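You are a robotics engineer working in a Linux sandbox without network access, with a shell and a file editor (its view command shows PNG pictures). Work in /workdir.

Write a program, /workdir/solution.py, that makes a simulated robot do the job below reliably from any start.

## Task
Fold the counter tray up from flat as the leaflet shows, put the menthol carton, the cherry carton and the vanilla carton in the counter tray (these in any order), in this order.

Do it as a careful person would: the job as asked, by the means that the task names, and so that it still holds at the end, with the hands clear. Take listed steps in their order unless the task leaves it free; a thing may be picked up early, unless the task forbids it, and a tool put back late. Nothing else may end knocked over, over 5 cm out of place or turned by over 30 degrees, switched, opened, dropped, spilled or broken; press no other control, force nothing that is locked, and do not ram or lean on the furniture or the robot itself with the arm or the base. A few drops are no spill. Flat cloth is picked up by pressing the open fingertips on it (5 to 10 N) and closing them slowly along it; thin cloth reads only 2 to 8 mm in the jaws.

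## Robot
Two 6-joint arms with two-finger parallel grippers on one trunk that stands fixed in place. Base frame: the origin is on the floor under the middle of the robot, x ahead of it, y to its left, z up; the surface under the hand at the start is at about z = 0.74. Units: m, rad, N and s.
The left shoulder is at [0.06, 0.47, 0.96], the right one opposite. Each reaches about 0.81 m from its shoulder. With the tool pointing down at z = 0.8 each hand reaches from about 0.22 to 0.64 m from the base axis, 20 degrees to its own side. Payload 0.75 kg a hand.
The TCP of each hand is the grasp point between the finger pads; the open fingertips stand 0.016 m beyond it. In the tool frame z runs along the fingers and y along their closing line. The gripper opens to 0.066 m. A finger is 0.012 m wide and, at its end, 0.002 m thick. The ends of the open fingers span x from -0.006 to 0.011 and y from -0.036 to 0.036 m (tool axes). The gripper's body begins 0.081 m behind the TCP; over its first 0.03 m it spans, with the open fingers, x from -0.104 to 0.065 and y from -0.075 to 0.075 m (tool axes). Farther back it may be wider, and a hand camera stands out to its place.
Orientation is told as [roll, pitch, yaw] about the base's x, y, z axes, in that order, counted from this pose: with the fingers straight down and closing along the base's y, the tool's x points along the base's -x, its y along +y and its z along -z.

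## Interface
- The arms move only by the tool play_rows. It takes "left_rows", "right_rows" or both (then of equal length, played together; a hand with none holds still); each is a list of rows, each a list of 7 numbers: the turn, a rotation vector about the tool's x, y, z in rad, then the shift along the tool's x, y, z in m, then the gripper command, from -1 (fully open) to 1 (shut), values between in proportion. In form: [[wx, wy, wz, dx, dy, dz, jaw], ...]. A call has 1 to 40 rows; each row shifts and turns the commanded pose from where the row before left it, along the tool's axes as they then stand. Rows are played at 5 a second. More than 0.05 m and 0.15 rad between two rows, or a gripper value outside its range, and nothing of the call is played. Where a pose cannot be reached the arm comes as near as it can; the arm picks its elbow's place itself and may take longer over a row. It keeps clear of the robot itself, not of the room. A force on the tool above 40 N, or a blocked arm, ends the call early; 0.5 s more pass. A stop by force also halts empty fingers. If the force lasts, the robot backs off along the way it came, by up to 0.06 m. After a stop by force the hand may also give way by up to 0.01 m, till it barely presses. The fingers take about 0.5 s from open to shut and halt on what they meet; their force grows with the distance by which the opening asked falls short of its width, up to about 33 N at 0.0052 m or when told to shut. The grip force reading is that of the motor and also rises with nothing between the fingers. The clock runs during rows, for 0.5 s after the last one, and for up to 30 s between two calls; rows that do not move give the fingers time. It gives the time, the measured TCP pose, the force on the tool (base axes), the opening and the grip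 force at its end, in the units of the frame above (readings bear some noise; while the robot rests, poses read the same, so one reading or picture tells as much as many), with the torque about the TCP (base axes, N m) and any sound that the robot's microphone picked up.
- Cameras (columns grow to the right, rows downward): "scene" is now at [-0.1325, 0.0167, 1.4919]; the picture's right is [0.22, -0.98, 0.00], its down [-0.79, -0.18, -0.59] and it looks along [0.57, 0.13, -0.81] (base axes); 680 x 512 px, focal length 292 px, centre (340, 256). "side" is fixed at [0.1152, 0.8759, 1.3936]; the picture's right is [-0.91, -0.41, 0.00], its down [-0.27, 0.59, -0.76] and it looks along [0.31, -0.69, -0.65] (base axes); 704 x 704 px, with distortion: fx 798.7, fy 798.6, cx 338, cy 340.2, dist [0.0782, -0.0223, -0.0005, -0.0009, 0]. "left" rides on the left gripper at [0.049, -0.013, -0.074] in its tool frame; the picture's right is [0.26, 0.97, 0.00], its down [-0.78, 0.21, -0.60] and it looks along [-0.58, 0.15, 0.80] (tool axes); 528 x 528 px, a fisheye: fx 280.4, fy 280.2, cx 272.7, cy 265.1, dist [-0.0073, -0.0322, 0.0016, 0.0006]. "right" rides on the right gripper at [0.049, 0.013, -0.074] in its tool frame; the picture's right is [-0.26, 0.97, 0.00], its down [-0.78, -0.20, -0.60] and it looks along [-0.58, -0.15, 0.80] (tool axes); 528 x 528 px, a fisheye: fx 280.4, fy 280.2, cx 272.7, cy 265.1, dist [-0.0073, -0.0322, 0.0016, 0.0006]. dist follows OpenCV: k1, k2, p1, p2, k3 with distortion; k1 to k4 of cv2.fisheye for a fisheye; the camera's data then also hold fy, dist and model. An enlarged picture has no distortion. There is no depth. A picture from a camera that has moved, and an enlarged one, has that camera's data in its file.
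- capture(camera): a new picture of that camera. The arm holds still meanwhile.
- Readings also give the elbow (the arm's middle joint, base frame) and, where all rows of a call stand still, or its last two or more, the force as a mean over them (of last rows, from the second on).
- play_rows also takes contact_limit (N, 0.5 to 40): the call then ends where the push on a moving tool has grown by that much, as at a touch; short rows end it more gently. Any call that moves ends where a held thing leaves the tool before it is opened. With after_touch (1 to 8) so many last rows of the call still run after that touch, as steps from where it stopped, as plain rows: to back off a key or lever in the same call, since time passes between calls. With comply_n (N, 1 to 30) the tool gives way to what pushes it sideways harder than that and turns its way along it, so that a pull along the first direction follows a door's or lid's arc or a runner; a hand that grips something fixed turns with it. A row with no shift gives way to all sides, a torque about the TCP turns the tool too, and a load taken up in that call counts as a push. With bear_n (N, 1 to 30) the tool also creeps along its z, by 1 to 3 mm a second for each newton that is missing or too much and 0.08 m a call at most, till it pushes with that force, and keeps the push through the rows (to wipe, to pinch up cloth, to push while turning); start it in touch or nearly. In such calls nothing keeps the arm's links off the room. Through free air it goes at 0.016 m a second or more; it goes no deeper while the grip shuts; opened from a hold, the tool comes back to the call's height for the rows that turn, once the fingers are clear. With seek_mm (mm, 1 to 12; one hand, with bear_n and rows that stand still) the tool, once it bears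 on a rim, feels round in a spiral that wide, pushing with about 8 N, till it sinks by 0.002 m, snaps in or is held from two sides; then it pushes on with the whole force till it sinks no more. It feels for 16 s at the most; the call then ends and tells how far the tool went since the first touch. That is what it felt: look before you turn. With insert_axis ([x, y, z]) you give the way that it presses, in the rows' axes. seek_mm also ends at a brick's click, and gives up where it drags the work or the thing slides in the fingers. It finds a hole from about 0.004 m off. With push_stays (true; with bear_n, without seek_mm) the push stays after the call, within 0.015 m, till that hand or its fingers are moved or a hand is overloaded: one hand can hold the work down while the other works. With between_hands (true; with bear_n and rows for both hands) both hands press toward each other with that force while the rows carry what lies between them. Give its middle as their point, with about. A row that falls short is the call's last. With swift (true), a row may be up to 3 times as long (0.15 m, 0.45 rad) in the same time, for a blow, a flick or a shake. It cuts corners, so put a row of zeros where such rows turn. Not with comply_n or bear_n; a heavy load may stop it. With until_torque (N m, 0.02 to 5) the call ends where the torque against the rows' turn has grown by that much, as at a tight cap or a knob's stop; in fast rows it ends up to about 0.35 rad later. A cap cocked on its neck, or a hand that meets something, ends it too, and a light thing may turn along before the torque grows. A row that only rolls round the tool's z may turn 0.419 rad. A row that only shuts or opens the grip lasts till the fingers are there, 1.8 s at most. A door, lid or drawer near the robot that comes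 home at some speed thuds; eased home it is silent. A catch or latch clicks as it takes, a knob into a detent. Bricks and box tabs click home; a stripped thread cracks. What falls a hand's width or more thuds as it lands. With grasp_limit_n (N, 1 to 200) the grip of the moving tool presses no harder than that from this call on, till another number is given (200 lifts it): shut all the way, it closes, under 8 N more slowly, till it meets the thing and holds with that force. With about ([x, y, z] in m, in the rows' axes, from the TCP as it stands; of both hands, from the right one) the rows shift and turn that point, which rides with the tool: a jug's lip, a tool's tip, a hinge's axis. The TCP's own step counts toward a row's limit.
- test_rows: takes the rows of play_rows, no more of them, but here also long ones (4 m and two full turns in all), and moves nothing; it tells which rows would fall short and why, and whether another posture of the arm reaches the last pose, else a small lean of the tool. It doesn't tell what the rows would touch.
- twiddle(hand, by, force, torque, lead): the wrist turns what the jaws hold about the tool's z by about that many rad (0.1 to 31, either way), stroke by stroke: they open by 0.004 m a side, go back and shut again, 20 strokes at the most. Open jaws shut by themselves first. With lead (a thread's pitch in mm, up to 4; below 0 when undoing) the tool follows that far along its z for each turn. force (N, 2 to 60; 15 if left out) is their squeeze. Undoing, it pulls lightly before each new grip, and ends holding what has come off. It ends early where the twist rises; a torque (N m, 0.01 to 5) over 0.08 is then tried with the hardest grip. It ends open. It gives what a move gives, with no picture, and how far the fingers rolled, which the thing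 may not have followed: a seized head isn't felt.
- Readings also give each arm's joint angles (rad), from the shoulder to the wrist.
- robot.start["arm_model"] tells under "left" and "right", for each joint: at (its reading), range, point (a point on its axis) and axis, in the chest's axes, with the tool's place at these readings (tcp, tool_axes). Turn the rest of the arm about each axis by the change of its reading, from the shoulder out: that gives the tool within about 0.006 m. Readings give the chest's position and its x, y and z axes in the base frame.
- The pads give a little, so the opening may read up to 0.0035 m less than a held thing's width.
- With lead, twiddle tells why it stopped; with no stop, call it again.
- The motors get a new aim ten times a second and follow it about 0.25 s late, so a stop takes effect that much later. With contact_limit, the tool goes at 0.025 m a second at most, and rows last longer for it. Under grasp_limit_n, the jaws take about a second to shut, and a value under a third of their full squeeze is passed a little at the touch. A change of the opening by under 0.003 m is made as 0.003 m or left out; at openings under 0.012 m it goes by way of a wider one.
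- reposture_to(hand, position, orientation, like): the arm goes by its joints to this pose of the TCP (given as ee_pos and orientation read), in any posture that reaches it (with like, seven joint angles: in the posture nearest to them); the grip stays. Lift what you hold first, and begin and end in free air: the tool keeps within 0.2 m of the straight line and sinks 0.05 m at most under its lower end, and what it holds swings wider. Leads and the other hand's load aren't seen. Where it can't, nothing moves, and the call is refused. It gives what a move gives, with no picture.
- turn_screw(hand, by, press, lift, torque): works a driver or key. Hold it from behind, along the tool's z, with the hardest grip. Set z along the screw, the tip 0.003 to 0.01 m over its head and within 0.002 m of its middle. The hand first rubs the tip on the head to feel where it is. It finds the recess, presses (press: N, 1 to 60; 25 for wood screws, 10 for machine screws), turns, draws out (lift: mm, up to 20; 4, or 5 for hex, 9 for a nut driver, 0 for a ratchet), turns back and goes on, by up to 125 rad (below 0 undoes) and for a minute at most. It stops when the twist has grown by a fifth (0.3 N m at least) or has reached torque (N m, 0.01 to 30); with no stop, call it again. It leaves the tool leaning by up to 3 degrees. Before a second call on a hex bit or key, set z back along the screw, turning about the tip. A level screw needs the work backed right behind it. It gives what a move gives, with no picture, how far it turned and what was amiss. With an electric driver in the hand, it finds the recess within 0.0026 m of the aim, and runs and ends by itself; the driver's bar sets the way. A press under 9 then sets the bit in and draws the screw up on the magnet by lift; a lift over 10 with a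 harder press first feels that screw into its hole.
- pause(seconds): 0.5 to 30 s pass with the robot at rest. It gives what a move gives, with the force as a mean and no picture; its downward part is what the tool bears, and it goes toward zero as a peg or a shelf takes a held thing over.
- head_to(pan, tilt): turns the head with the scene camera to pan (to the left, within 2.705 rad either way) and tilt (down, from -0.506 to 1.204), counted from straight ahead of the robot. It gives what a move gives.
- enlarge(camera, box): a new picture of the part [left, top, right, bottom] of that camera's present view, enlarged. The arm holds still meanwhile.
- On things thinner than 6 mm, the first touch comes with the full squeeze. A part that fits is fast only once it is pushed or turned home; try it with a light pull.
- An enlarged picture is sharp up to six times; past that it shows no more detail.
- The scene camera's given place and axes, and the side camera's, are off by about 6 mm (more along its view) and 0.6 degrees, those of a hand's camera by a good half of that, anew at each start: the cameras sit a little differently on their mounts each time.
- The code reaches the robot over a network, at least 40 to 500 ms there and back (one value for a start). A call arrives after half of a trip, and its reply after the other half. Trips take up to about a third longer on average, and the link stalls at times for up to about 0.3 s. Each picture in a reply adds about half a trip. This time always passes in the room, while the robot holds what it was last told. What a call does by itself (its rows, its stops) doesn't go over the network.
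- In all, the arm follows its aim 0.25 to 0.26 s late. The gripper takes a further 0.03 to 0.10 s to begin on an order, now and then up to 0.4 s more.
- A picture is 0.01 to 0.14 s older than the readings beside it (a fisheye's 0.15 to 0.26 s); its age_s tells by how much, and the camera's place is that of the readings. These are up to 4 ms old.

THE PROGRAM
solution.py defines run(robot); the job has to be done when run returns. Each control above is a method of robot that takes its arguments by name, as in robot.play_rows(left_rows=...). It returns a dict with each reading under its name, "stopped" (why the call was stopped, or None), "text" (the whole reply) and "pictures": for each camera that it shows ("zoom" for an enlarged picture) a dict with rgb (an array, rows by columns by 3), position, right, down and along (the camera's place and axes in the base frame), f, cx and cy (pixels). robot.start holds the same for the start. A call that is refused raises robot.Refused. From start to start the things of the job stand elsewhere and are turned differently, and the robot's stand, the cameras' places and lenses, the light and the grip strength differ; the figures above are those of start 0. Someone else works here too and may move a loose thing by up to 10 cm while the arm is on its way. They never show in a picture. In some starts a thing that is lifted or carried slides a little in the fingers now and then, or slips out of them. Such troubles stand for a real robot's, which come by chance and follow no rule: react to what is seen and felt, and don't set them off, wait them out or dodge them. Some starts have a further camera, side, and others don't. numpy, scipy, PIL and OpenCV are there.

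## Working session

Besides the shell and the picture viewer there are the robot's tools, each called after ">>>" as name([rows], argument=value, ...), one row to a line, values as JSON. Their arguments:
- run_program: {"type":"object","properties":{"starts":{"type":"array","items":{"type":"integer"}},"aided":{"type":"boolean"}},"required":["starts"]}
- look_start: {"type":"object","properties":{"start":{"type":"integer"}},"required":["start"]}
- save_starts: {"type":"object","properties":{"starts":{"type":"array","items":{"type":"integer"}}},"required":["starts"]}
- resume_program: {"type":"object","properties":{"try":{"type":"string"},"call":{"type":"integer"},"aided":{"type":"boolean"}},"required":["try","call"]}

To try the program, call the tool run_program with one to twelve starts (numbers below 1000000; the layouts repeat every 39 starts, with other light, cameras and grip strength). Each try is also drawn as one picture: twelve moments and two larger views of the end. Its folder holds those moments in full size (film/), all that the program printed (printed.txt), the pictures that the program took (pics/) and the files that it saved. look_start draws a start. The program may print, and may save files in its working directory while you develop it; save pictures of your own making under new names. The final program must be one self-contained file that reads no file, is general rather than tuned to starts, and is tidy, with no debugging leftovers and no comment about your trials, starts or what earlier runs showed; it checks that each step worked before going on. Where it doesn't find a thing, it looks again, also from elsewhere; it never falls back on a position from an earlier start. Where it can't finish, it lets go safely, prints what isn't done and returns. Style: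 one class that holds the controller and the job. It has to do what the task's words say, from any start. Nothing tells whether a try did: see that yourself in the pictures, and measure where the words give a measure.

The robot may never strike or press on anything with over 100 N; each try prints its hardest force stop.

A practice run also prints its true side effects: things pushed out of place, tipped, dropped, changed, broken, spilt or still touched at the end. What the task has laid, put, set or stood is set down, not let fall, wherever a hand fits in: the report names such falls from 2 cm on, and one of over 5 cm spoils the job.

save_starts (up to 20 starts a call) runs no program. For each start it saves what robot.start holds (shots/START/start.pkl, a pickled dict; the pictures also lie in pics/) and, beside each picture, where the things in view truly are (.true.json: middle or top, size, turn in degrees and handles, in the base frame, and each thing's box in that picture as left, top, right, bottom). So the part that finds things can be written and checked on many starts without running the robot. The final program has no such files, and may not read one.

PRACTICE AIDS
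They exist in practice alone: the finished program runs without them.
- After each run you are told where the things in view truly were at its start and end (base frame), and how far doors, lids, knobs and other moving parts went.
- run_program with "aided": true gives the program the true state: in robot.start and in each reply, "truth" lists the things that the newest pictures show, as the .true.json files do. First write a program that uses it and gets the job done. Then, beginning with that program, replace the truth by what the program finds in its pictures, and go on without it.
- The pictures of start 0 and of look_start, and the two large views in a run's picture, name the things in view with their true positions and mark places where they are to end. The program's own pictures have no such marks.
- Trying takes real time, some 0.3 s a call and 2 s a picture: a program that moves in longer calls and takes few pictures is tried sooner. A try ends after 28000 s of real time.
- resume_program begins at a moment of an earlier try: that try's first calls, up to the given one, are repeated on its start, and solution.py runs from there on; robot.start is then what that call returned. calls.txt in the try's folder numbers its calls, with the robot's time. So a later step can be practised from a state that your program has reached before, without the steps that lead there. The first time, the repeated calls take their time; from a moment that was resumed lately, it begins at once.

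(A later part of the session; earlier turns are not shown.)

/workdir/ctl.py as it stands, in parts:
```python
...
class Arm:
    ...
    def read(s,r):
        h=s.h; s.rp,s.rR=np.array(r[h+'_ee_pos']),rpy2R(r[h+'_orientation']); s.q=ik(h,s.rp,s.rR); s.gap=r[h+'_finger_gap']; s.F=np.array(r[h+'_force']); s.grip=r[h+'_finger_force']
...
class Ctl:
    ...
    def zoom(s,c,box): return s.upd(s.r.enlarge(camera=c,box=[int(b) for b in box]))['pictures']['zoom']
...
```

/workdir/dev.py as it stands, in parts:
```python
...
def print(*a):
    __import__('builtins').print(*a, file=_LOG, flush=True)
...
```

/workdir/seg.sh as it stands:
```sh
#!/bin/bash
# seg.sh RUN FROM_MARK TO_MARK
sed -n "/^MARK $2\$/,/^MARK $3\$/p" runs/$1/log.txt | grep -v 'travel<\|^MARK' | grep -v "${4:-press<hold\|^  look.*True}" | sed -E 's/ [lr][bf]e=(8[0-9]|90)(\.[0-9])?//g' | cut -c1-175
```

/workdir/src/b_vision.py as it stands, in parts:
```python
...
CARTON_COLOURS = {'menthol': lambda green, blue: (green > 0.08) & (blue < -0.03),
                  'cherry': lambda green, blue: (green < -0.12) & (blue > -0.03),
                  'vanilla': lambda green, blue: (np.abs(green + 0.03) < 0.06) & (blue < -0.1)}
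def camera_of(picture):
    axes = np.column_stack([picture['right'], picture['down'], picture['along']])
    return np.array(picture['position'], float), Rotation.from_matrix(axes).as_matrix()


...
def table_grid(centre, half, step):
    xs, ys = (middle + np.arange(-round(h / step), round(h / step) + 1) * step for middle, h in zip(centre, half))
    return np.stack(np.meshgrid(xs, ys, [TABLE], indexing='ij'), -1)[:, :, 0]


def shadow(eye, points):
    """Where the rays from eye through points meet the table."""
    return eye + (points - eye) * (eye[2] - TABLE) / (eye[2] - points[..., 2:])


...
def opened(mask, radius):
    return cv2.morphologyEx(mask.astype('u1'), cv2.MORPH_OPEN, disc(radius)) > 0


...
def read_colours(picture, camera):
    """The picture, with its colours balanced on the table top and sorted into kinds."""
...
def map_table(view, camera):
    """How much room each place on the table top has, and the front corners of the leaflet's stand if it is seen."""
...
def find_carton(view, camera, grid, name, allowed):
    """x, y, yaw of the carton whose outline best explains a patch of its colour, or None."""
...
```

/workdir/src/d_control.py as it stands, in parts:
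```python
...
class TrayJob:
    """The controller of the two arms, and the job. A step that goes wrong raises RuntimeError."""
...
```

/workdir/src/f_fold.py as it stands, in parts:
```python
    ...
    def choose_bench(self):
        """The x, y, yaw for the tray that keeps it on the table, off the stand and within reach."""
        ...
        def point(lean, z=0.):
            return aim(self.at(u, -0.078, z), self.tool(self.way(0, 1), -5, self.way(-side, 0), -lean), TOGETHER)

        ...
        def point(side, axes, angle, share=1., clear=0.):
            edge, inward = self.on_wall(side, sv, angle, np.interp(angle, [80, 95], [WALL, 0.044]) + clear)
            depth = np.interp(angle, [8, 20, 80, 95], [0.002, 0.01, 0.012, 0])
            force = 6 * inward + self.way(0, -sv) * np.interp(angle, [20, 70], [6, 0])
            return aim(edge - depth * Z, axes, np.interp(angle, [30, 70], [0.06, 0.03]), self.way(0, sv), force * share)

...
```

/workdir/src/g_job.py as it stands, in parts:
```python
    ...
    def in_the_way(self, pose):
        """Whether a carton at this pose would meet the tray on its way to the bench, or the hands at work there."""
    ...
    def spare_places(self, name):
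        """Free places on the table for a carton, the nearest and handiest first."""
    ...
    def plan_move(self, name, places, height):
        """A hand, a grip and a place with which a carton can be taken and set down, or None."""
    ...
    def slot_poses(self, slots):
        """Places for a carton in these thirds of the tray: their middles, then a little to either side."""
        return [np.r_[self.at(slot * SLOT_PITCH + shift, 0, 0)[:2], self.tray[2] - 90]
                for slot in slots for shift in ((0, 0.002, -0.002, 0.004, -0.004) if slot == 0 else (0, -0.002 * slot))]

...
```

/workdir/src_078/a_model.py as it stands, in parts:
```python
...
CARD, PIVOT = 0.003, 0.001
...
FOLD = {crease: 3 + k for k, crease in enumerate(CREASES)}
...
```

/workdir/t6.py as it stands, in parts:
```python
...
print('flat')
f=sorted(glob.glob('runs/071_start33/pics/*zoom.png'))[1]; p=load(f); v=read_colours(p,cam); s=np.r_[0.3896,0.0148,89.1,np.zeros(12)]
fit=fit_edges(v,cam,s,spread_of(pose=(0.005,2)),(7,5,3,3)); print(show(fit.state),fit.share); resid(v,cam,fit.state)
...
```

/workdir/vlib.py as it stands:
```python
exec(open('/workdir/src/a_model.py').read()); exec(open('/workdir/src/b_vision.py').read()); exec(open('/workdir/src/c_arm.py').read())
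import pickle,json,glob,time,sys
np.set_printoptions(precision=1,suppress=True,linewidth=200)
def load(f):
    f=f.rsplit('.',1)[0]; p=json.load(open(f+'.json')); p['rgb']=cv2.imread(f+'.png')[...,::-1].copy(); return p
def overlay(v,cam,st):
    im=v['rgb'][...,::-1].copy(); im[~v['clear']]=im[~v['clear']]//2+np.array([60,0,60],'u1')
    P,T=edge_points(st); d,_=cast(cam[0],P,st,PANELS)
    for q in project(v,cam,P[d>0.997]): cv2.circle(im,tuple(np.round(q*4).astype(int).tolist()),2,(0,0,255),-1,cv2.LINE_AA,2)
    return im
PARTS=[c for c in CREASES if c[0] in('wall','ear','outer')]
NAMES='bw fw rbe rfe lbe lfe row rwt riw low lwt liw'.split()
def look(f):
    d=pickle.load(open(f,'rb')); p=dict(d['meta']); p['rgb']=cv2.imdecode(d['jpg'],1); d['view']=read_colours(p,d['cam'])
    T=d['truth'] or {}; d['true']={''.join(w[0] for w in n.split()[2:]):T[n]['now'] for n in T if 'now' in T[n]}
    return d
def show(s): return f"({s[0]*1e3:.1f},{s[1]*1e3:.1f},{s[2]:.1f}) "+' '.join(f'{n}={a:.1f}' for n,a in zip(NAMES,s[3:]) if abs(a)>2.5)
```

```bash
cd /workdir; cat > offj.py <<'E'
# offline TrayJob on the true layout of a saved start
import glob,json,pickle,sys,time
exec(''.join(open(f).read() for f in sorted(glob.glob('/workdir/src/*.py'))))
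np.set_printoptions(precision=1,suppress=True,linewidth=200)
def job(s):
    st=pickle.load(open(f'/workdir/shots/{s}/start.pkl','rb'))
    j=TrayJob(SimpleNamespace(start=st)); p=st['pictures']['scene']; cam=camera_of(p)
    j.table=map_table(read_colours(p,cam),cam)
    T={}
    for f in glob.glob(f'/workdir/shots/{s}/pics/*.true.json'):
        d=json.load(open(f)); d=d if isinstance(d,list) else d['things']
        T.update({t['name']:t for t in d})
    t=T['counter tray']; j.tray=np.r_[t['centre'][:2],t['yaw']%180,np.zeros(len(FOLD))]
    j.cartons={n:np.r_[np.add(T[n+' carton']['centre'][:2],[0.007,0]),T[n+' carton']['yaw']] for n in CARTON_COLOURS if n+' carton' in T}
    j.bench=j.choose_bench(); return j
E
cat > ct2.py <<'E'
from offj import *
for s in map(int,sys.argv[1:]):
    j=job(s); o=f'{s} bench {j.bench*[1e3,1e3,1]}'
    way={n:j.in_the_way(p) for n,p in j.cartons.items()}
    j.tray[:3]=j.bench; j.tray[3:]=90; j.done|={'folded','squared'}
    for n,p in j.cartons.items():
        t=time.process_time()
        m=None if way[n] else j.plan_move(n,j.slot_poses((1,0,-1)),CARD)
        if m is None:
            m=j.plan_move(n,itertools.islice(j.spare_places(n),30),0)
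            o+=f" | {n[0]}{(p*[1e3,1e3,1]).round()} {'way' if way[n] else 'ASIDE'} {m and m[1]}"
        else: o+=f' | {n[0]} {m[1]}'
        if time.process_time()-t>3: o+=f' {time.process_time()-t:.0f}s'
    print(o,flush=True)
E
(python3 ct2.py $(seq 0 2 38) > /tmp/a.txt &  python3 ct2.py $(seq 1 2 38) > /tmp/b.txt; wait); cat /tmp/a.txt /tmp/b.txt | sort -n | sed 's/\.//g; s/  */ /g; s/, /,/g'
```

```text
0 bench [390 0 90] | m[444 57 22] way (0,0,0) | c (0,24,0) | v[ 456 -108 39] way (0,0,0)
1 bench [390 0 90] | m (0,0,0) | c[514 -30 69] way (180,12,0) | v (0,24,0)
2 bench [390 0 90] | m (0,0,0) | c (0,24,0) | v (0,24,0)
3 bench [390 0 90] | m (0,0,0) | c (0,24,0) | v[ 433 -271 -174] way (0,0,0)
4 bench [390 0 90] | m (0,0,0) | c (180,24,0) | v[ 439 -253 65] way (0,0,0)
5 bench [390 0 90] | m (0,0,0) | c[ 554 -184 -170] way (0,0,0) | v[ 663 -180 -92] ASIDE (0,12,20)
6 bench [390 0 90] | m (0,0,0) | c (0,24,0) | v (0,24,0)
7 bench [390 0 90] | m[450 253 -43] way (0,0,0) | c[ 642 -367 -59] ASIDE (0,0,10) | v[ 445 -375 141] way (0,0,0)
8 bench [390 0 90] | m (0,0,0) | c (0,24,0) | v (0,24,0)
9 bench [390 0 90] | m[423 260 -6] way (0,0,0) | c (0,24,0) | v (0,24,0)
10 bench [390 0 90] | m (0,0,0) | c (0,24,0) | v (0,24,0)
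11 bench [390 0 90] | m (0,0,0) | c[ 433 -292 -79] way (0,0,0) | v[ 334 -181 29] way (0,0,0)
12 bench [390 0 90] | m (0,0,0) | c (0,24,0) | v (0,24,0)
13 bench [390 0 90] | m (0,0,0) | c[ 667 -123 148] ASIDE None | v[ 457 -188 -56] way (0,0,0)
14 bench [385 0 94] | m[443 209 9] way (180,0,0) | c (0,24,0) | v (0,24,0)
15 bench [390 0 90] | m (0,0,0) | c (0,-24,0) | v[ 345 -270 10] way (0,0,0)
16 bench [390 0 90] | m[640 103 -95] ASIDE (0,-24,20) | c (0,-24,0) | v (0,24,0)
17 bench [415 0 90] | m (180,-12,0) | c[ 654 -263 108] ASIDE (0,-12,-10) | v (0,0,0)
18 bench [390 0 90] | m (0,0,0) | c (0,24,0) | v (0,24,0)
19 bench [390 0 90] | m (180,-24,0) | c (0,24,0) | v (0,24,0)
20 bench [390 0 90] | m[ 371 279 -142] way (0,0,0) | c (0,24,0) | v[ 506 -185 112] way (0,0,0)
21 bench [390 0 90] | m (0,-12,0) | c (0,24,0) | v (0,-24,0)
22 bench [390 0 90] | m[311 281 -51] way (0,0,0) | c (180,24,0) | v (0,-24,0)
23 bench [390 0 90] | m (0,0,0) | c (0,24,0) | v[ 368 -373 98] way (0,0,0)
24 bench [390 0 90] | m (0,0,0) | c[ 436 -262 85] way (0,0,0) | v[ 310 -272 174] way (0,0,0)
25 bench [390 0 90] | m[421 286 51] way (0,0,0) | c[328 -90 172] way (0,0,0) | v (0,24,0)
26 bench [390 60 74] | m (0,0,0) | c (0,0,0) | v (0,0,0)
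27 bench [390 0 90] | m[492 224 153] way (180,0,0) | c[ 488 -221 -19] way (0,0,0) | v (0,24,0)
28 bench [390 0 90] | m (0,-12,0) | c[ 311 -276 2] way (0,0,0) | v[ 458 -239 151] way (0,0,0)
29 bench [390 0 90] | m (0,0,0) | c (0,24,0) | v[ 431 -241 -179] way (0,0,0)
30 bench [390 0 90] | m (0,0,0) | c (0,-24,0) | v[ 303 -152 -124] way (180,0,0)
31 bench [390 0 90] | m (0,0,0) | c (0,24,0) | v (0,24,0)
32 bench [390 0 86] | m (0,0,0) | c (0,24,0) | v[ 352 -265 62] way (0,0,0)
33 bench [390 0 90] | m (0,0,0) | c (0,24,0) | v[ 403 -309 -142] way (0,0,0)
34 bench [390 0 90] | m (0,0,0) | c (0,24,0) | v (0,24,0)
35 bench [390 0 90] | m (0,0,0) | c (0,24,0) | v[ 356 -291 112] way (0,0,0)
36 bench [390 0 90] | m[ 453 241 -121] way (0,0,0) | c (0,24,0) | v (0,24,0)
37 bench [390 0 90] | m[304 293 4] way (0,0,0) | c (0,24,0) | v (0,24,0)
38 bench [390 0 90] | m (0,0,0) | c[ 613 -186 -62] ASIDE (0,0,10) | v[ 350 -235 -24] way (0,0,0)
```

```bash
cd /workdir; ./seg.sh 080_start13 54 82 xxx; echo; ./seg.sh 080_start31 41 55 xxx; echo;  ./seg.sh 080_start26 25 52 xxx; ./seg.sh 080_start26 120 165 xxx
```

```text
 LOOK 59 True (390.5,101.0,83.6)  | true (386,96,83,t0)
  cartons m(635,397,41) c(674,-112,149) v(536,-271,1) unseen [] stand [74.6 -0.8 76.6 40. ] bench [390.   0.  90.]
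STEP 59 t=108 real=58 ('move_tray',)
  look 61 True (390.5,101.1,83.5)  | true (386,96,83,t0)
  62 press<drag_tray l@[142,0,13] e[-2.5  0.6 -0.2] F[0,-1,3] g0 r@[-142,0,13] e[-0.6  1.3  1.4] F[2,3,4] g0 
  63 press<drag_tray l@[142,0,4] e[-2.   0.8  0.8] F[-4,3,8] g0 r@[-142,0,4] e[-0.5  1.4  1.8] F[0,0,6] g0 (386,96,83,t0)
  64 press<drag_tray l@[143,2,4] e[ 0.3 -0.2 -0.2] F[4,-4,11] g0 r@[-141,1,6] e[ 0.1 -0.  -0.3] F[1,1,10] g0 (386,96,83,t0)
  65 press<drag_tray l@[143,2,4] e[ 0.4 -0.2 -0.3] F[4,-3,11] g0 r@[-141,1,6] e[ 0.1 -0.  -0.4] F[3,5,17] g0 (386,96,83,t0)
  66 press<drag_tray l@[143,2,4] e[ 0.3 -0.1 -0.3] F[2,-1,13] g0 r@[-141,1,6] e[-0.2 -0.1 -0.5] F[-2,-2,6] g0 (386,96,83,t0)
move_tray: the fingers found nothing to press on
  67 lift<recover l@[143,2,86] e[-0.4 -0.6 -1.1] F[-1,0,-6] g0 (386,96,83,t0)
  68 lift<recover r@[-141,1,88] e[-0.8  0.  -1.8] F[-2,-1,-5] g0 (386,96,83,t0)
 LOOK 73 True (390.5,101.1,83.6)  | true (386,96,83,t0)
  cartons m(635,397,41) c(674,-112,149) v(536,-271,2) unseen [] stand [74.6 -0.8 76.6 40. ] bench [390.   0.  90.]
STEP 73 t=138 real=73 ('move_tray',)
  look 75 True (390.6,101.2,83.6)  | true (386,96,83,t0)
  76 press<drag_tray l@[142,0,13] e[-1.   2.  -0.2] F[1,0,2] g0 r@[-142,0,13] e[2.5 0.6 1.2] F[1,2,3] g0 
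  77 press<drag_tray l@[142,0,4] e[-1.2  2.   0.8] F[-4,2,8] g0 r@[-142,0,4] e[2.8 0.5 1.9] F[1,1,5] g0 (386,96,83,t0)
  78 press<drag_tray l@[144,2,4] e[ 0.4 -0.1 -0.3] F[4,-1,15] g0 r@[-141,-3,6] e[ 0.1 -0.1 -0.3] F[-2,-1,10] g0 (386,95,82,t0)
  79 press<drag_tray l@[144,2,4] e[ 0.2  0.1 -0.1] F[2,-2,4] g0 r@[-141,-3,6] e[ 0.1 -0.1 -0.4] F[2,5,16] g0 (386,95,82,t0)
  80 press<drag_tray l@[144,2,4] e[-0.3  0.2 -0.3] F[4,-3,14] g0 r@[-141,-3,6] e[ 0.   0.1 -0.4] F[-5,-5,4] g0 (386,95,82,t0)
move_tray: the fingers found nothing to press on
  81 lift<recover l@[144,2,86] e[-0.7 -0.4 -1.5] F[0,-1,-5] g0 (386,96,83,t0)
  82 lift<recover r@[-141,-3,88] e[ 0.9  1.2 -1.8] F[-1,-1,-5] g0 (386,95,83,t0)

 LOOK 46 True (360.0,-7.4,145.9)  | true (362,-5,145,t0)
  cartons m(411,333,178) c(509,-390,65) v(323,-292,153) unseen [] stand [ 62.6 -14.8  58.2  26.4] bench [390.   0.  90.]
STEP 46 t=63 real=39 ('move_tray',)
  look 48 True (360.0,-7.5,146.0)  | true (362,-5,145,t0)
  49 press<drag_tray l@[142,-40,13] e[-0.9  2.1 -0.4] F[1,-2,3] g0 r@[-142,0,13] e[-1.5 -0.8 -0.4] F[-1,-2,4] g0 
  50 press<drag_tray l@[142,-40,4] e[-4.   3.1 -1.2] F[-3,7,8] g0 r@[-142,0,4] e[-0.6  0.3 -0.2] F[0,-1,2] g0 (363,-6,145,t0)
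  51 press<drag_tray l@[147,-40,3] e[-0.1 -0.5 -0.1] F[0,1,10] g0 r@[-141,0,3] e[-0.1 -0.2 -1.2] F[1,0,6] g0 (363,-6,145,t0)
  52 press<drag_tray l@[147,-40,3] e[ 0.  -0.5 -0.2] F[1,1,12] g0 r@[-141,0,3] e[-0.  -0.2 -1.4] F[3,1,16] g0 (363,-6,145,t0)
  53 press<drag_tray l@[147,-40,3] e[ 0.  -0.5 -0.3] F[2,-4,19] g0 r@[-141,0,3] e[-0.2 -0.1 -1.4] F[1,0,6] g0 (363,-6,145,t0)
move_tray: the fingers found nothing to press on
  54 lift<recover l@[147,-40,85] e[-1.  -1.7 -0.3] F[-1,2,-5] g0 (363,-6,145,t0)
  55 lift<recover r@[-141,0,85] e[-0.3  0.3 -1.3] F[0,0,-5] g0 (362,-6,145,t0)

 LOOK 30 True (315.2,31.1,90.9)  | true (307,25,91,t0)
  cartons m(427,394,137) c(486,-285,80) v(365,-280,46) unseen [] stand [ 49.4 -12.8  59.8  27.2] bench [390.  40.  78.]
STEP 30 t=48 real=35 ('move_tray',)
  look 32 True (315.3,31.1,90.9)  | true (307,25,91,t0)
  33 press<drag_tray l@[142,0,13] e[-2.4  2.6 -2.1] F[0,1,3] g0 r@[-142,0,13] e[-0.6  1.   2.9] F[2,3,4] g0 
  34 press<drag_tray l@[142,0,4] e[-2.5  2.7  0.3] F[-4,6,9] g0 r@[-142,0,4] e[-1.4  0.3  0.5] F[0,-1,4] g0 (307,25,90,t0)
  35 press<drag_tray l@[145,3,4] e[ 0.1  0.  -0.1] F[6,-4,9] g0 r@[-142,1,4] e[ 0.  -0.1 -0.4] F[3,2,10] g0 (307,25,90,t0)
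  36 press<drag_tray l@[145,3,4] e[ 0.1  0.1 -0.1] F[5,-3,11] g0 r@[-142,1,4] e[ 0.1 -0.2 -0.4] F[4,3,17] g0 (307,25,90,t0)
  37 press<drag_tray l@[145,3,4] e[ 0.   0.1 -0.3] F[4,-3,17] g0 r@[-142,1,4] e[-0.1 -0.1 -0.4] F[0,-1,5] g0 (307,25,90,t0)
move_tray: the fingers found nothing to press on
  38 lift<recover l@[145,3,86] e[-0.8 -1.1  1.8] F[1,0,-6] g0 (307,25,91,t0)
  39 lift<recover r@[-142,1,86] e[-1.6 -1.1 -3.3] F[-2,-2,-5] g0 (307,24,91,t0)
 LOOK 44 True (315.0,30.3,91.0)  | true (307,24,91,t0)
  cartons m(427,394,136) c(486,-285,80) v(365,-280,46) unseen [] stand [ 49.4 -13.2  59.8  27.2] bench [390.  40.  78.]
STEP 44 t=79 real=48 ('move_tray',)
  look 46 True (315.2,30.3,91.0)  | true (307,24,91,t0)
  47 press<drag_tray l@[142,0,13] e[0.9 3.  0. ] F[0,-1,4] g0 r@[-142,0,13] e[-1.6  0.7  0.2] F[1,3,3] g0 
  48 press<drag_tray l@[142,0,4] e[1.1 2.7 0.6] F[-2,1,6] g0 r@[-142,0,4] e[-2.8 -0.2  0.6] F[-2,-2,6] g0 (307,25,91,t0)
  49 press<drag_tray l@[145,-1,4] e[-0.  -0.  -0.3] F[2,-2,8] g0 r@[-142,3,4] e[ 0.1 -0.  -0.1] F[2,3,8] g0 (307,25,91,t0)
  50 press<drag_tray l@[145,-1,4] e[ 0.2  0.1 -0.5] F[1,-3,13] g0 r@[-142,3,4] e[ 0.2 -0.1 -0.3] F[4,5,16] g0 (307,25,91,t0)
  51 drag_tray<move_tray l@[150,-108,4] e[-6.5  1.6 -0.8] F[-7,2,19] g0 r@[-130,-40,4] e[-5.6 -2.9 -0.3] F[-5,-6,16] g0 (371,32,80,t0)
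  52 lift<drag_tray l@[150,-108,86] e[0.4 0.1 1.4] F[0,1,-6] g0 r@[-130,-40,86] e[-2.8  1.4 -1.7] F[-1,-2,-4] g0 (373,32,80,t0)
 LOOK 125 True (385.8,39.3,79.8) fw=8.6 | true (377,34,79,t0) fw=9
STEP 125 t=252 real=180 ('raise_near_wall',)
  look 127 True (385.7,39.3,79.8)  | true (377,34,79,t0)
  128 press<hold_down l@[10,-78,13] e[-0.2 -0.6  1.3] F[-3,3,3] g0 
  129 press<hold_down l@[10,-78,4] e[-0.1 -1.   2.8] F[-2,2,4] g0 (377,34,79,t0) fw=9
  130 press<hold_down l@[9,-78,7] e[ 0.2  0.5 -3.4] F[-5,4,9] g0 (378,34,80,t8) fw=8
  131 press<hold_down l@[9,-78,7] e[ 0.2  0.5 -3.6] F[-4,4,19] g0 (378,34,80,t8) fw=8
  132 press<hold_down l@[9,-78,7] e[ 0.3  0.4 -3.6] F[-6,5,19] g0 (378,34,80,t8) fw=8
  133 go<raise_near_wall r@[-60,119,10] e[ 0.2 -0.9 -0.5] F[0,4,3] g40 
   >> right hand out of reach, approached as far as the arm can: row 1 (row 1: the arm would meet the robot's body; short by 0.004 m and 0.105 rad)
  134 raise_near_wall<attempt r@[-62,98,13] e[0. 0. 0.] F[1,4,3] g40 (377,34,80,t6) fw=6
raise_near_wall: the move was stopped (out of reach)
  135 lift<recover l@[10,-78,85] e[ -9.3  12.  -45.9] F[1,0,-4] g0 (374,40,80,t5) fw=7
  136 lift<recover r@[-62,98,95] e[ -1.8  -1.5 -11.4] F[0,-3,-5] g40 (371,37,80,t0) fw=8
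 LOOK 141 True (379.2,43.0,80.8) fw=7.6 | true (371,37,80,t0) fw=8
STEP 141 t=285 real=208 ('raise_near_wall',)
  look 143 True (379.2,43.0,80.8)  | true (371,37,80,t0)
  144 press<hold_down l@[10,-78,13] e[ 2.  -2.4  2.8] F[2,-1,2] g0 
  145 press<hold_down l@[10,-78,4] e[ 3.3 -3.9  5. ] F[2,-2,2] g0 (371,37,80,t0) fw=8
  146 press<hold_down l@[7,-82,9] e[-0.3  0.5 -5.7] F[-8,7,7] g0 (371,37,81,t8) fw=8
  147 press<hold_down l@[7,-82,9] e[-0.3  0.7 -5.9] F[-3,1,17] g0 (371,37,81,t8) fw=8
  148 press<hold_down l@[7,-82,9] e[-0.3  0.6 -5.9] F[-4,3,18] g0 (371,37,81,t8) fw=8
   >> right hand out of reach, approached as far as the arm can: row 7 (row 7: the arm would meet the robot's body; short by 0.014 m and 0.0 rad)
  149 go<raise_near_wall r@[-60,103,29] e[0. 0. 0.] F[1,3,3] g40 
raise_near_wall: the move was stopped (out of reach)
  150 lift<recover l@[7,-82,85] e[ -6.5   8.8 -41.9] F[0,0,-4] g0 (364,46,81,t0) fw=7
  151 lift<recover r@[-60,103,111] e[ -2.2  -4.1 -13.9] F[-1,-3,-5] g40 (364,46,81,t0) fw=7
 LOOK 156 True (372.7,51.9,81.5) fw=6.4 | true (364,46,81,t0) fw=7
  cartons m(427,392,137) c(486,-287,79) v(365,-280,46) unseen [] stand [ 49.4 -13.2  59.8  27.2] bench [390.  40.  78.]
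STEP 156 t=316 real=237 ('move_tray',)
  look 158 True (372.7,51.9,81.5)  | true (364,46,81,t0)
  159 press<drag_tray l@[142,0,13] e[ 6.4 -3.2  5.7] F[1,-1,3] g0 r@[-142,0,13] e[ 1.2 -0.1  0.8] F[2,4,2] g0 
  160 press<drag_tray l@[142,0,4] e[ 4.8 -2.4  1.7] F[0,0,3] g0 r@[-142,0,4] e[-0.1 -0.   0.1] F[0,-2,4] g0 (364,47,81,t0) fw=7
  161 press<drag_tray l@[140,-5,5] e[-0.5  0.6 -1.7] F[2,-1,8] g0 r@[-142,0,4] e[ 0.1  0.1 -0.3] F[2,2,7] g0 (364,47,81,t0) fw=7
  162 press<drag_tray l@[140,-5,5] e[-0.5  0.7 -1.9] F[3,-2,11] g0 r@[-142,0,4] e[ 0.3  0.1 -0.4] F[4,4,17] g0 (364,47,81,t0) fw=7
  163 press<drag_tray l@[140,-5,5] e[-0.5  0.8 -1.9] F[1,-1,15] g0 r@[-142,0,4] e[ 0.   0.2 -0.3] F[-1,-4,4] g0 (364,47,81,t0) fw=7
move_tray: the fingers found nothing to press on
  164 lift<recover l@[140,-5,87] e[ 1.7 -0.5  0.8] F[0,0,-5] g0 (364,47,81,t0) fw=7
  165 lift<recover r@[-142,0,86] e[-1.2  2.  -0.6] F[-2,-2,-4] g0 (364,47,81,t0) fw=7
```

```bash
cd /workdir; grep -h "LOOK" runs/078_start26/log.txt | cut -c1-60 | sed -n '1,30p'; grep -c "meet the robot" runs/0[78]*/log.txt | grep -v ':0'; python3 - <<'E'
from vlib import *
# teal in hand views and in head views, against the glare-tolerant menthol test
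for f in pickle.load(open('hv.pkl','rb')):
    if any(k in f for k in('start13/pics/587','start13/pics/041','start17/pics/583','start25/pics/061','start0/pics/039','start32/pics/040')):
        p=load(f); v=read_colours(p,camera_of(p)); m=opened(v['teal'],3)&(v['light']>0.12)
        print(f[5:], np.percentile(v['green'][m],[5,50,95]).round(3).tolist(), np.percentile(v['blue'][m],[5,50,95]).round(3).tolist(), np.percentile((v['blue']+0.2*v['green'])[m],[1,5,50]).round(3).tolist())
E
```

```text
 LOOK 9 True (306.5,19.1,90.4)  | true (307,25,91,t0)
 LOOK 30 True (315.1,31.3,90.9)  | true (307,25,91,t0)
 LOOK 46 True (315.1,31.3,90.9)  | true (307,25,91,t0)
 LOOK 60 True (375.0,2.6,90.5)  | true (366,-4,90,t0)
 LOOK 96 True (374.8,2.2,90.7)  | true (366,-4,90,t0)
 LOOK 115 True (372.3,3.1,90.8) bw=20.7 fw=5.8 rbe=4.4 lbe=4
 LOOK 132 True (370.4,0.8,91.7) bw=2.6 fw=10.7 | true (363,-
 LOOK 153 True (373.4,1.4,90.7) bw=66.0 fw=17.6 | true (365,
 LOOK 169 True (372.8,1.0,90.7) bw=65.8 fw=47.6 rfe=3.8 lfe=
 LOOK 192 True (370.4,0.8,91.5) bw=65.1 fw=86.1 rfe=-10.3 lf
 LOOK 210 True (368.6,-0.7,91.8) bw=65.0 fw=87.6 rfe=-11.6 l
 LOOK 228 True (367.3,-1.2,91.8) bw=65.0 fw=89.2 rfe=-18.7 l
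 LOOK 241 True (374.3,-1.2,91.8) bw=65.0 fw=89.1 rfe=-18.8 l
 LOOK 264 True (372.8,-3.6,91.6) bw=86.6 fw=89.0 rbe=-23.9 r
 LOOK 283 True (372.1,-4.8,91.5) bw=87.4 fw=88.9 rbe=-24.1 r
 LOOK 302 True (370.4,-6.3,91.4) bw=89.4 fw=88.8 rbe=-28.8 r
 LOOK 324 True (370.5,-10.1,90.0) bw=81.9 fw=88.7 rbe=88.5 r
 LOOK 347 True (367.5,-11.6,92.2) bw=81.9 fw=76.6 rbe=88.2 r
 LOOK 360 True (378.5,-3.4,92.4) bw=81.8 fw=76.5 rbe=88.0 rf
 LOOK 382 True (378.4,2.0,94.8) bw=82.4 fw=76.5 rbe=87.9 rfe
 LOOK 404 True (375.8,3.5,93.2) bw=82.5 fw=75.5 rbe=88.0 rfe
 LOOK 423 True (383.6,1.8,92.5) bw=87.3 fw=75.4 rbe=88.1 rfe
 LOOK 434 True (385.8,1.4,92.9) bw=87.3 fw=88.9 rbe=87.7 rfe
 LOOK 452 True (385.6,0.7,92.9) bw=87.2 fw=88.9 rbe=87.5 rfe
 LOOK 464 True (384.9,2.3,93.0) bw=87.2 fw=88.9 rbe=86.6 rfe
 LOOK 477 True (384.9,2.2,93.0) bw=87.2 fw=88.9 rbe=85.7 rfe
 LOOK 496 True (389.0,3.4,93.3) bw=87.2 fw=88.9 rbe=84.5 rfe
 LOOK 514 True (387.9,2.6,93.0) bw=87.2 fw=88.9 rbe=84.1 rfe
 LOOK 526 True (387.1,0.5,93.0) bw=87.2 fw=88.9 rbe=84.1 rfe
 LOOK 544 True (388.2,13.6,93.4) bw=90.0 fw=90.0 rbe=90.0 rf
runs/080_start26/log.txt:7
080_start0/pics/039_right.png [0.167, 0.192, 0.206] [0.029, 0.033, 0.035] [0.046, 0.063, 0.071]
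080_start13/pics/041_right.png [0.156, 0.188, 0.204] [0.013, 0.02, 0.023] [0.027, 0.044, 0.057]
080_start13/pics/587_left.png [0.152, 0.205, 0.249] [0.012, 0.04, 0.051] [0.037, 0.047, 0.081]
080_start17/pics/583_left.png [0.154, 0.214, 0.26] [0.019, 0.035, 0.073] [0.042, 0.056, 0.078]
080_start25/pics/061_right.png [0.141, 0.191, 0.208] [0.021, 0.046, 0.052] [0.041, 0.052, 0.084]
080_start32/pics/040_right.png [0.144, 0.189, 0.204] [0.032, 0.043, 0.047] [0.05, 0.062, 0.081]
```

```bash
cd /workdir; cat > ct3.py <<'E'
from vlib import *
import vlib
ls=least_squares; costs=[]
def rec(*a,**k):
    r=ls(*a,**k); costs.append(r.cost); return r
vlib.least_squares=rec
old=dict(CARTON_COLOURS)
new={'menthol': lambda green, blue: (green > 0.06) & (blue < 0.015 - 0.2 * green),
     'cherry': lambda green, blue: (green < -0.08) & (blue > -0.03),
     'vanilla': lambda green, blue: (np.abs(green + 0.03) < 0.06) & (blue < -0.08)}
for f in pickle.load(open('hv.pkl','rb')):
    if ('start11' in f and f[-12:]>'560') or ('078_start26' in f and f[-13:]>'630'): continue
    p=load(f); cam=camera_of(p); v=read_colours(p,cam)
    c=shadow(cam[0],cam[0]+cam[1]@[0,-0.35,1])
    n=max(old,key=lambda n: old[n](v['green'],v['blue'])[90:260,200:340].sum())
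    r=[]
    for T in (old,new):
        CARTON_COLOURS.update(T); costs.clear()
        s=find_carton(v,cam,table_grid(c[:2],(0.16,0.16),0.001),n,lambda _:True); r.append((min(costs),s))
    if max(r[0][0],r[1][0])>45 or r[0][1] is None or r[1][1] is None or np.abs(r[0][1]-r[1][1])[:2].max()>0.002:
        print(f[5:].replace('/pics',''),n,round(r[0][0]),round(r[1][0]), None if r[0][1] is None or r[1][1] is None else ((r[1][1]-r[0][1])*[1e3,1e3,1]+90)%180-90)
E
python3 ct3.py
```

```text
077_start33/528_right.png cherry 68 47 [-0.4  0.3  0.3]
080_start11/550_left.png menthol 141 13 None
080_start11/559_left.png menthol 143 13 None
080_start13/041_right.png vanilla 75 63 [ 0.2 -0.   0.2]
080_start13/058_right.png vanilla 56 42 [ 1.2 -0.2 -3.1]
080_start32/557_right.png cherry 49 17 [-0.2  0.8 -1.4]
```

```bash
cd /workdir; cat > ct4.py <<'E'
from vlib import *
import vlib
ls=least_squares; costs=[]
def rec(*a,**k):
    r=ls(*a,**k); costs.append(r.cost); return r
vlib.least_squares=rec
old=dict(CARTON_COLOURS)
new={'menthol': lambda green, blue: (green > 0.06) & (blue < 0.015 - 0.2 * green),
     'cherry': lambda green, blue: (green < -0.08) & (blue > -0.03),
     'vanilla': lambda green, blue: (np.abs(green + 0.03) < 0.06) & (blue < -0.08)}
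N=0
for d in sorted(glob.glob('runs/080_*'))[int(sys.argv[1])::2]:
    Z_=[f for f in sorted(glob.glob(d+'/pics/*zoom.png')) if json.load(open(f[:-3]+'json'))['f']<700]
    for f in Z_[:1]+Z_[len(Z_)//2:][:1]+Z_[-3:]:
        p=load(f); cam=camera_of(p); v=read_colours(p,cam); t=map_table(v,cam); N+=1
        def on(point):
            cell=np.round((point[:2]-t.grid[0,0,:2])/t.step).astype(int)
            return (cell>=0).all() and (cell<t.room.shape).all() and t.room[tuple(cell)]>0
        for n in old:
            r=[]
            for T in (old,new):
                CARTON_COLOURS.update(T); costs.clear()
                s=find_carton(v,cam,table_grid((0.52,0),(0.32,0.66),0.002),n,on); r.append((min(costs+[999]),s))
            if max(r[0][0],r[1][0])>45 or r[0][1] is None or r[1][1] is None or np.abs(r[0][1]-r[1][1])[:2].max()>0.002:
                print(f[5:].replace('/pics',''),n,round(r[0][0]),round(r[1][0]), None if r[0][1] is None or r[1][1] is None else ((r[1][1]-r[0][1])*[1e3,1e3,1]+90)%180-90)
print(N)
E
python3 -c "
import json,glob
print([round(json.load(open(f))['f']) for f in sorted(glob.glob('runs/080_start0/pics/*zoom.json'))[:6]])"; (python3 ct4.py 0 > /tmp/a.txt &  python3 ct4.py 1 > /tmp/b.txt; wait); cat /tmp/a.txt /tmp/b.txt
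```

```text
[469, 1097, 1091, 461, 1091, 461]
30
080_start1/713_zoom.png menthol 22 21 [-2.5 -1.   0.9]
080_start1/732_zoom.png menthol 20 14 [-2.6 -0.6  0.3]
080_start1/732_zoom.png cherry 45 30 [ 0.7  0.1 -0.7]
080_start13/694_zoom.png menthol 50 49 [-1.2 -0.1 -0.6]
080_start17/669_zoom.png menthol 42 48 [-0.9  0.3  0.2]
080_start17/669_zoom.png cherry 46 39 [-0.1 -0.  -0.6]
30
```

```bash
cd /workdir; grep -h "cartons" runs/080_start0/log.txt | cut -c1-60 | head -5; sed -n '28,42p' runs/080_start0/calls.txt; sed -n '516,526p' runs/080_start32/calls.txt; sed -n '/^STEP 516/,/^MARK/p' runs/080_start32/log.txt | cut -c1-110; grep -h "heard" runs/080_start0/log.txt runs/080_start32/log.txt | sort | uniq -c
```

```text
  cartons m(439,58,23) c(310,-309,1) v(453,-107,41) unseen [
  cartons m(441,57,22) c(308,-302,0) v(453,-106,40) unseen [
  cartons m(367,98,24) c(308,-302,0) v(453,-106,40) unseen [
  cartons m(452,-327,0) c(307,-302,0) v(453,-106,40) unseen 
  cartons m(452,-327,0) c(308,-302,0) v(371,-413,1) unseen [
28 39.6 s enlarge
29 40.0 s enlarge
30 47.1 s play_rows
31 48.0 s reposture_to
32 48.1 s capture
33 49.5 s play_rows
34 51.0 s play_rows
35 52.3 s play_rows
36 61.0 s play_rows
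37 64.7 s play_rows
38 65.9 s play_rows
39 67.8 s play_rows
40 70.5 s play_rows
41 71.4 s reposture_to
42 72.2 s reposture_to
516 1110.8 s enlarge
517 1118.0 s play_rows
518 1119.0 s reposture_to
519 1119.2 s capture
520 1120.7 s play_rows
521 1122.3 s play_rows
522 1123.7 s play_rows
523 1132.5 s play_rows
524 1133.8 s play_rows
525 1135.8 s play_rows
526 1140.6 s play_rows
STEP 516 t=1110 real=845 ('put_in', 'vanilla')
  520 go<move_carton r@[-333,26,65] e[1.3 1.4 2.5] F[1,1,4] g66 
  521 go<move_carton r@[-333,26,25] e[ 0.1  0.9 -0.2] F[2,0,3] g66 
  522 move_carton<put_in r@[-333,26,25] e[-0.6  0.8 -1.4] F[0,0,2] g46 (395,0,90,t0) bw=89 fw=89 lbe=90 lfe=90
  523 move_carton<put_in r@[0,0,100] e[-1.9  0.3  0.5] F[-12,-15,0] g0 
put_in: the vanilla carton is not held well
  524 let_go<recover r@[0,0,100] e[-1.5  1.5  1.2] F[-5,-7,1] g8 (395,0,90,t0) bw=89 fw=89 lbe=90 lfe=90 liw=8
  525 lift<let_go r@[0,0,172] e[-2.   0.1  1. ] F[-8,-13,-2] g8 (395,0,90,t0) bw=89 fw=89 lbe=90 lfe=90 liw=88
MARK 525
      4    >> heard: click, click
```

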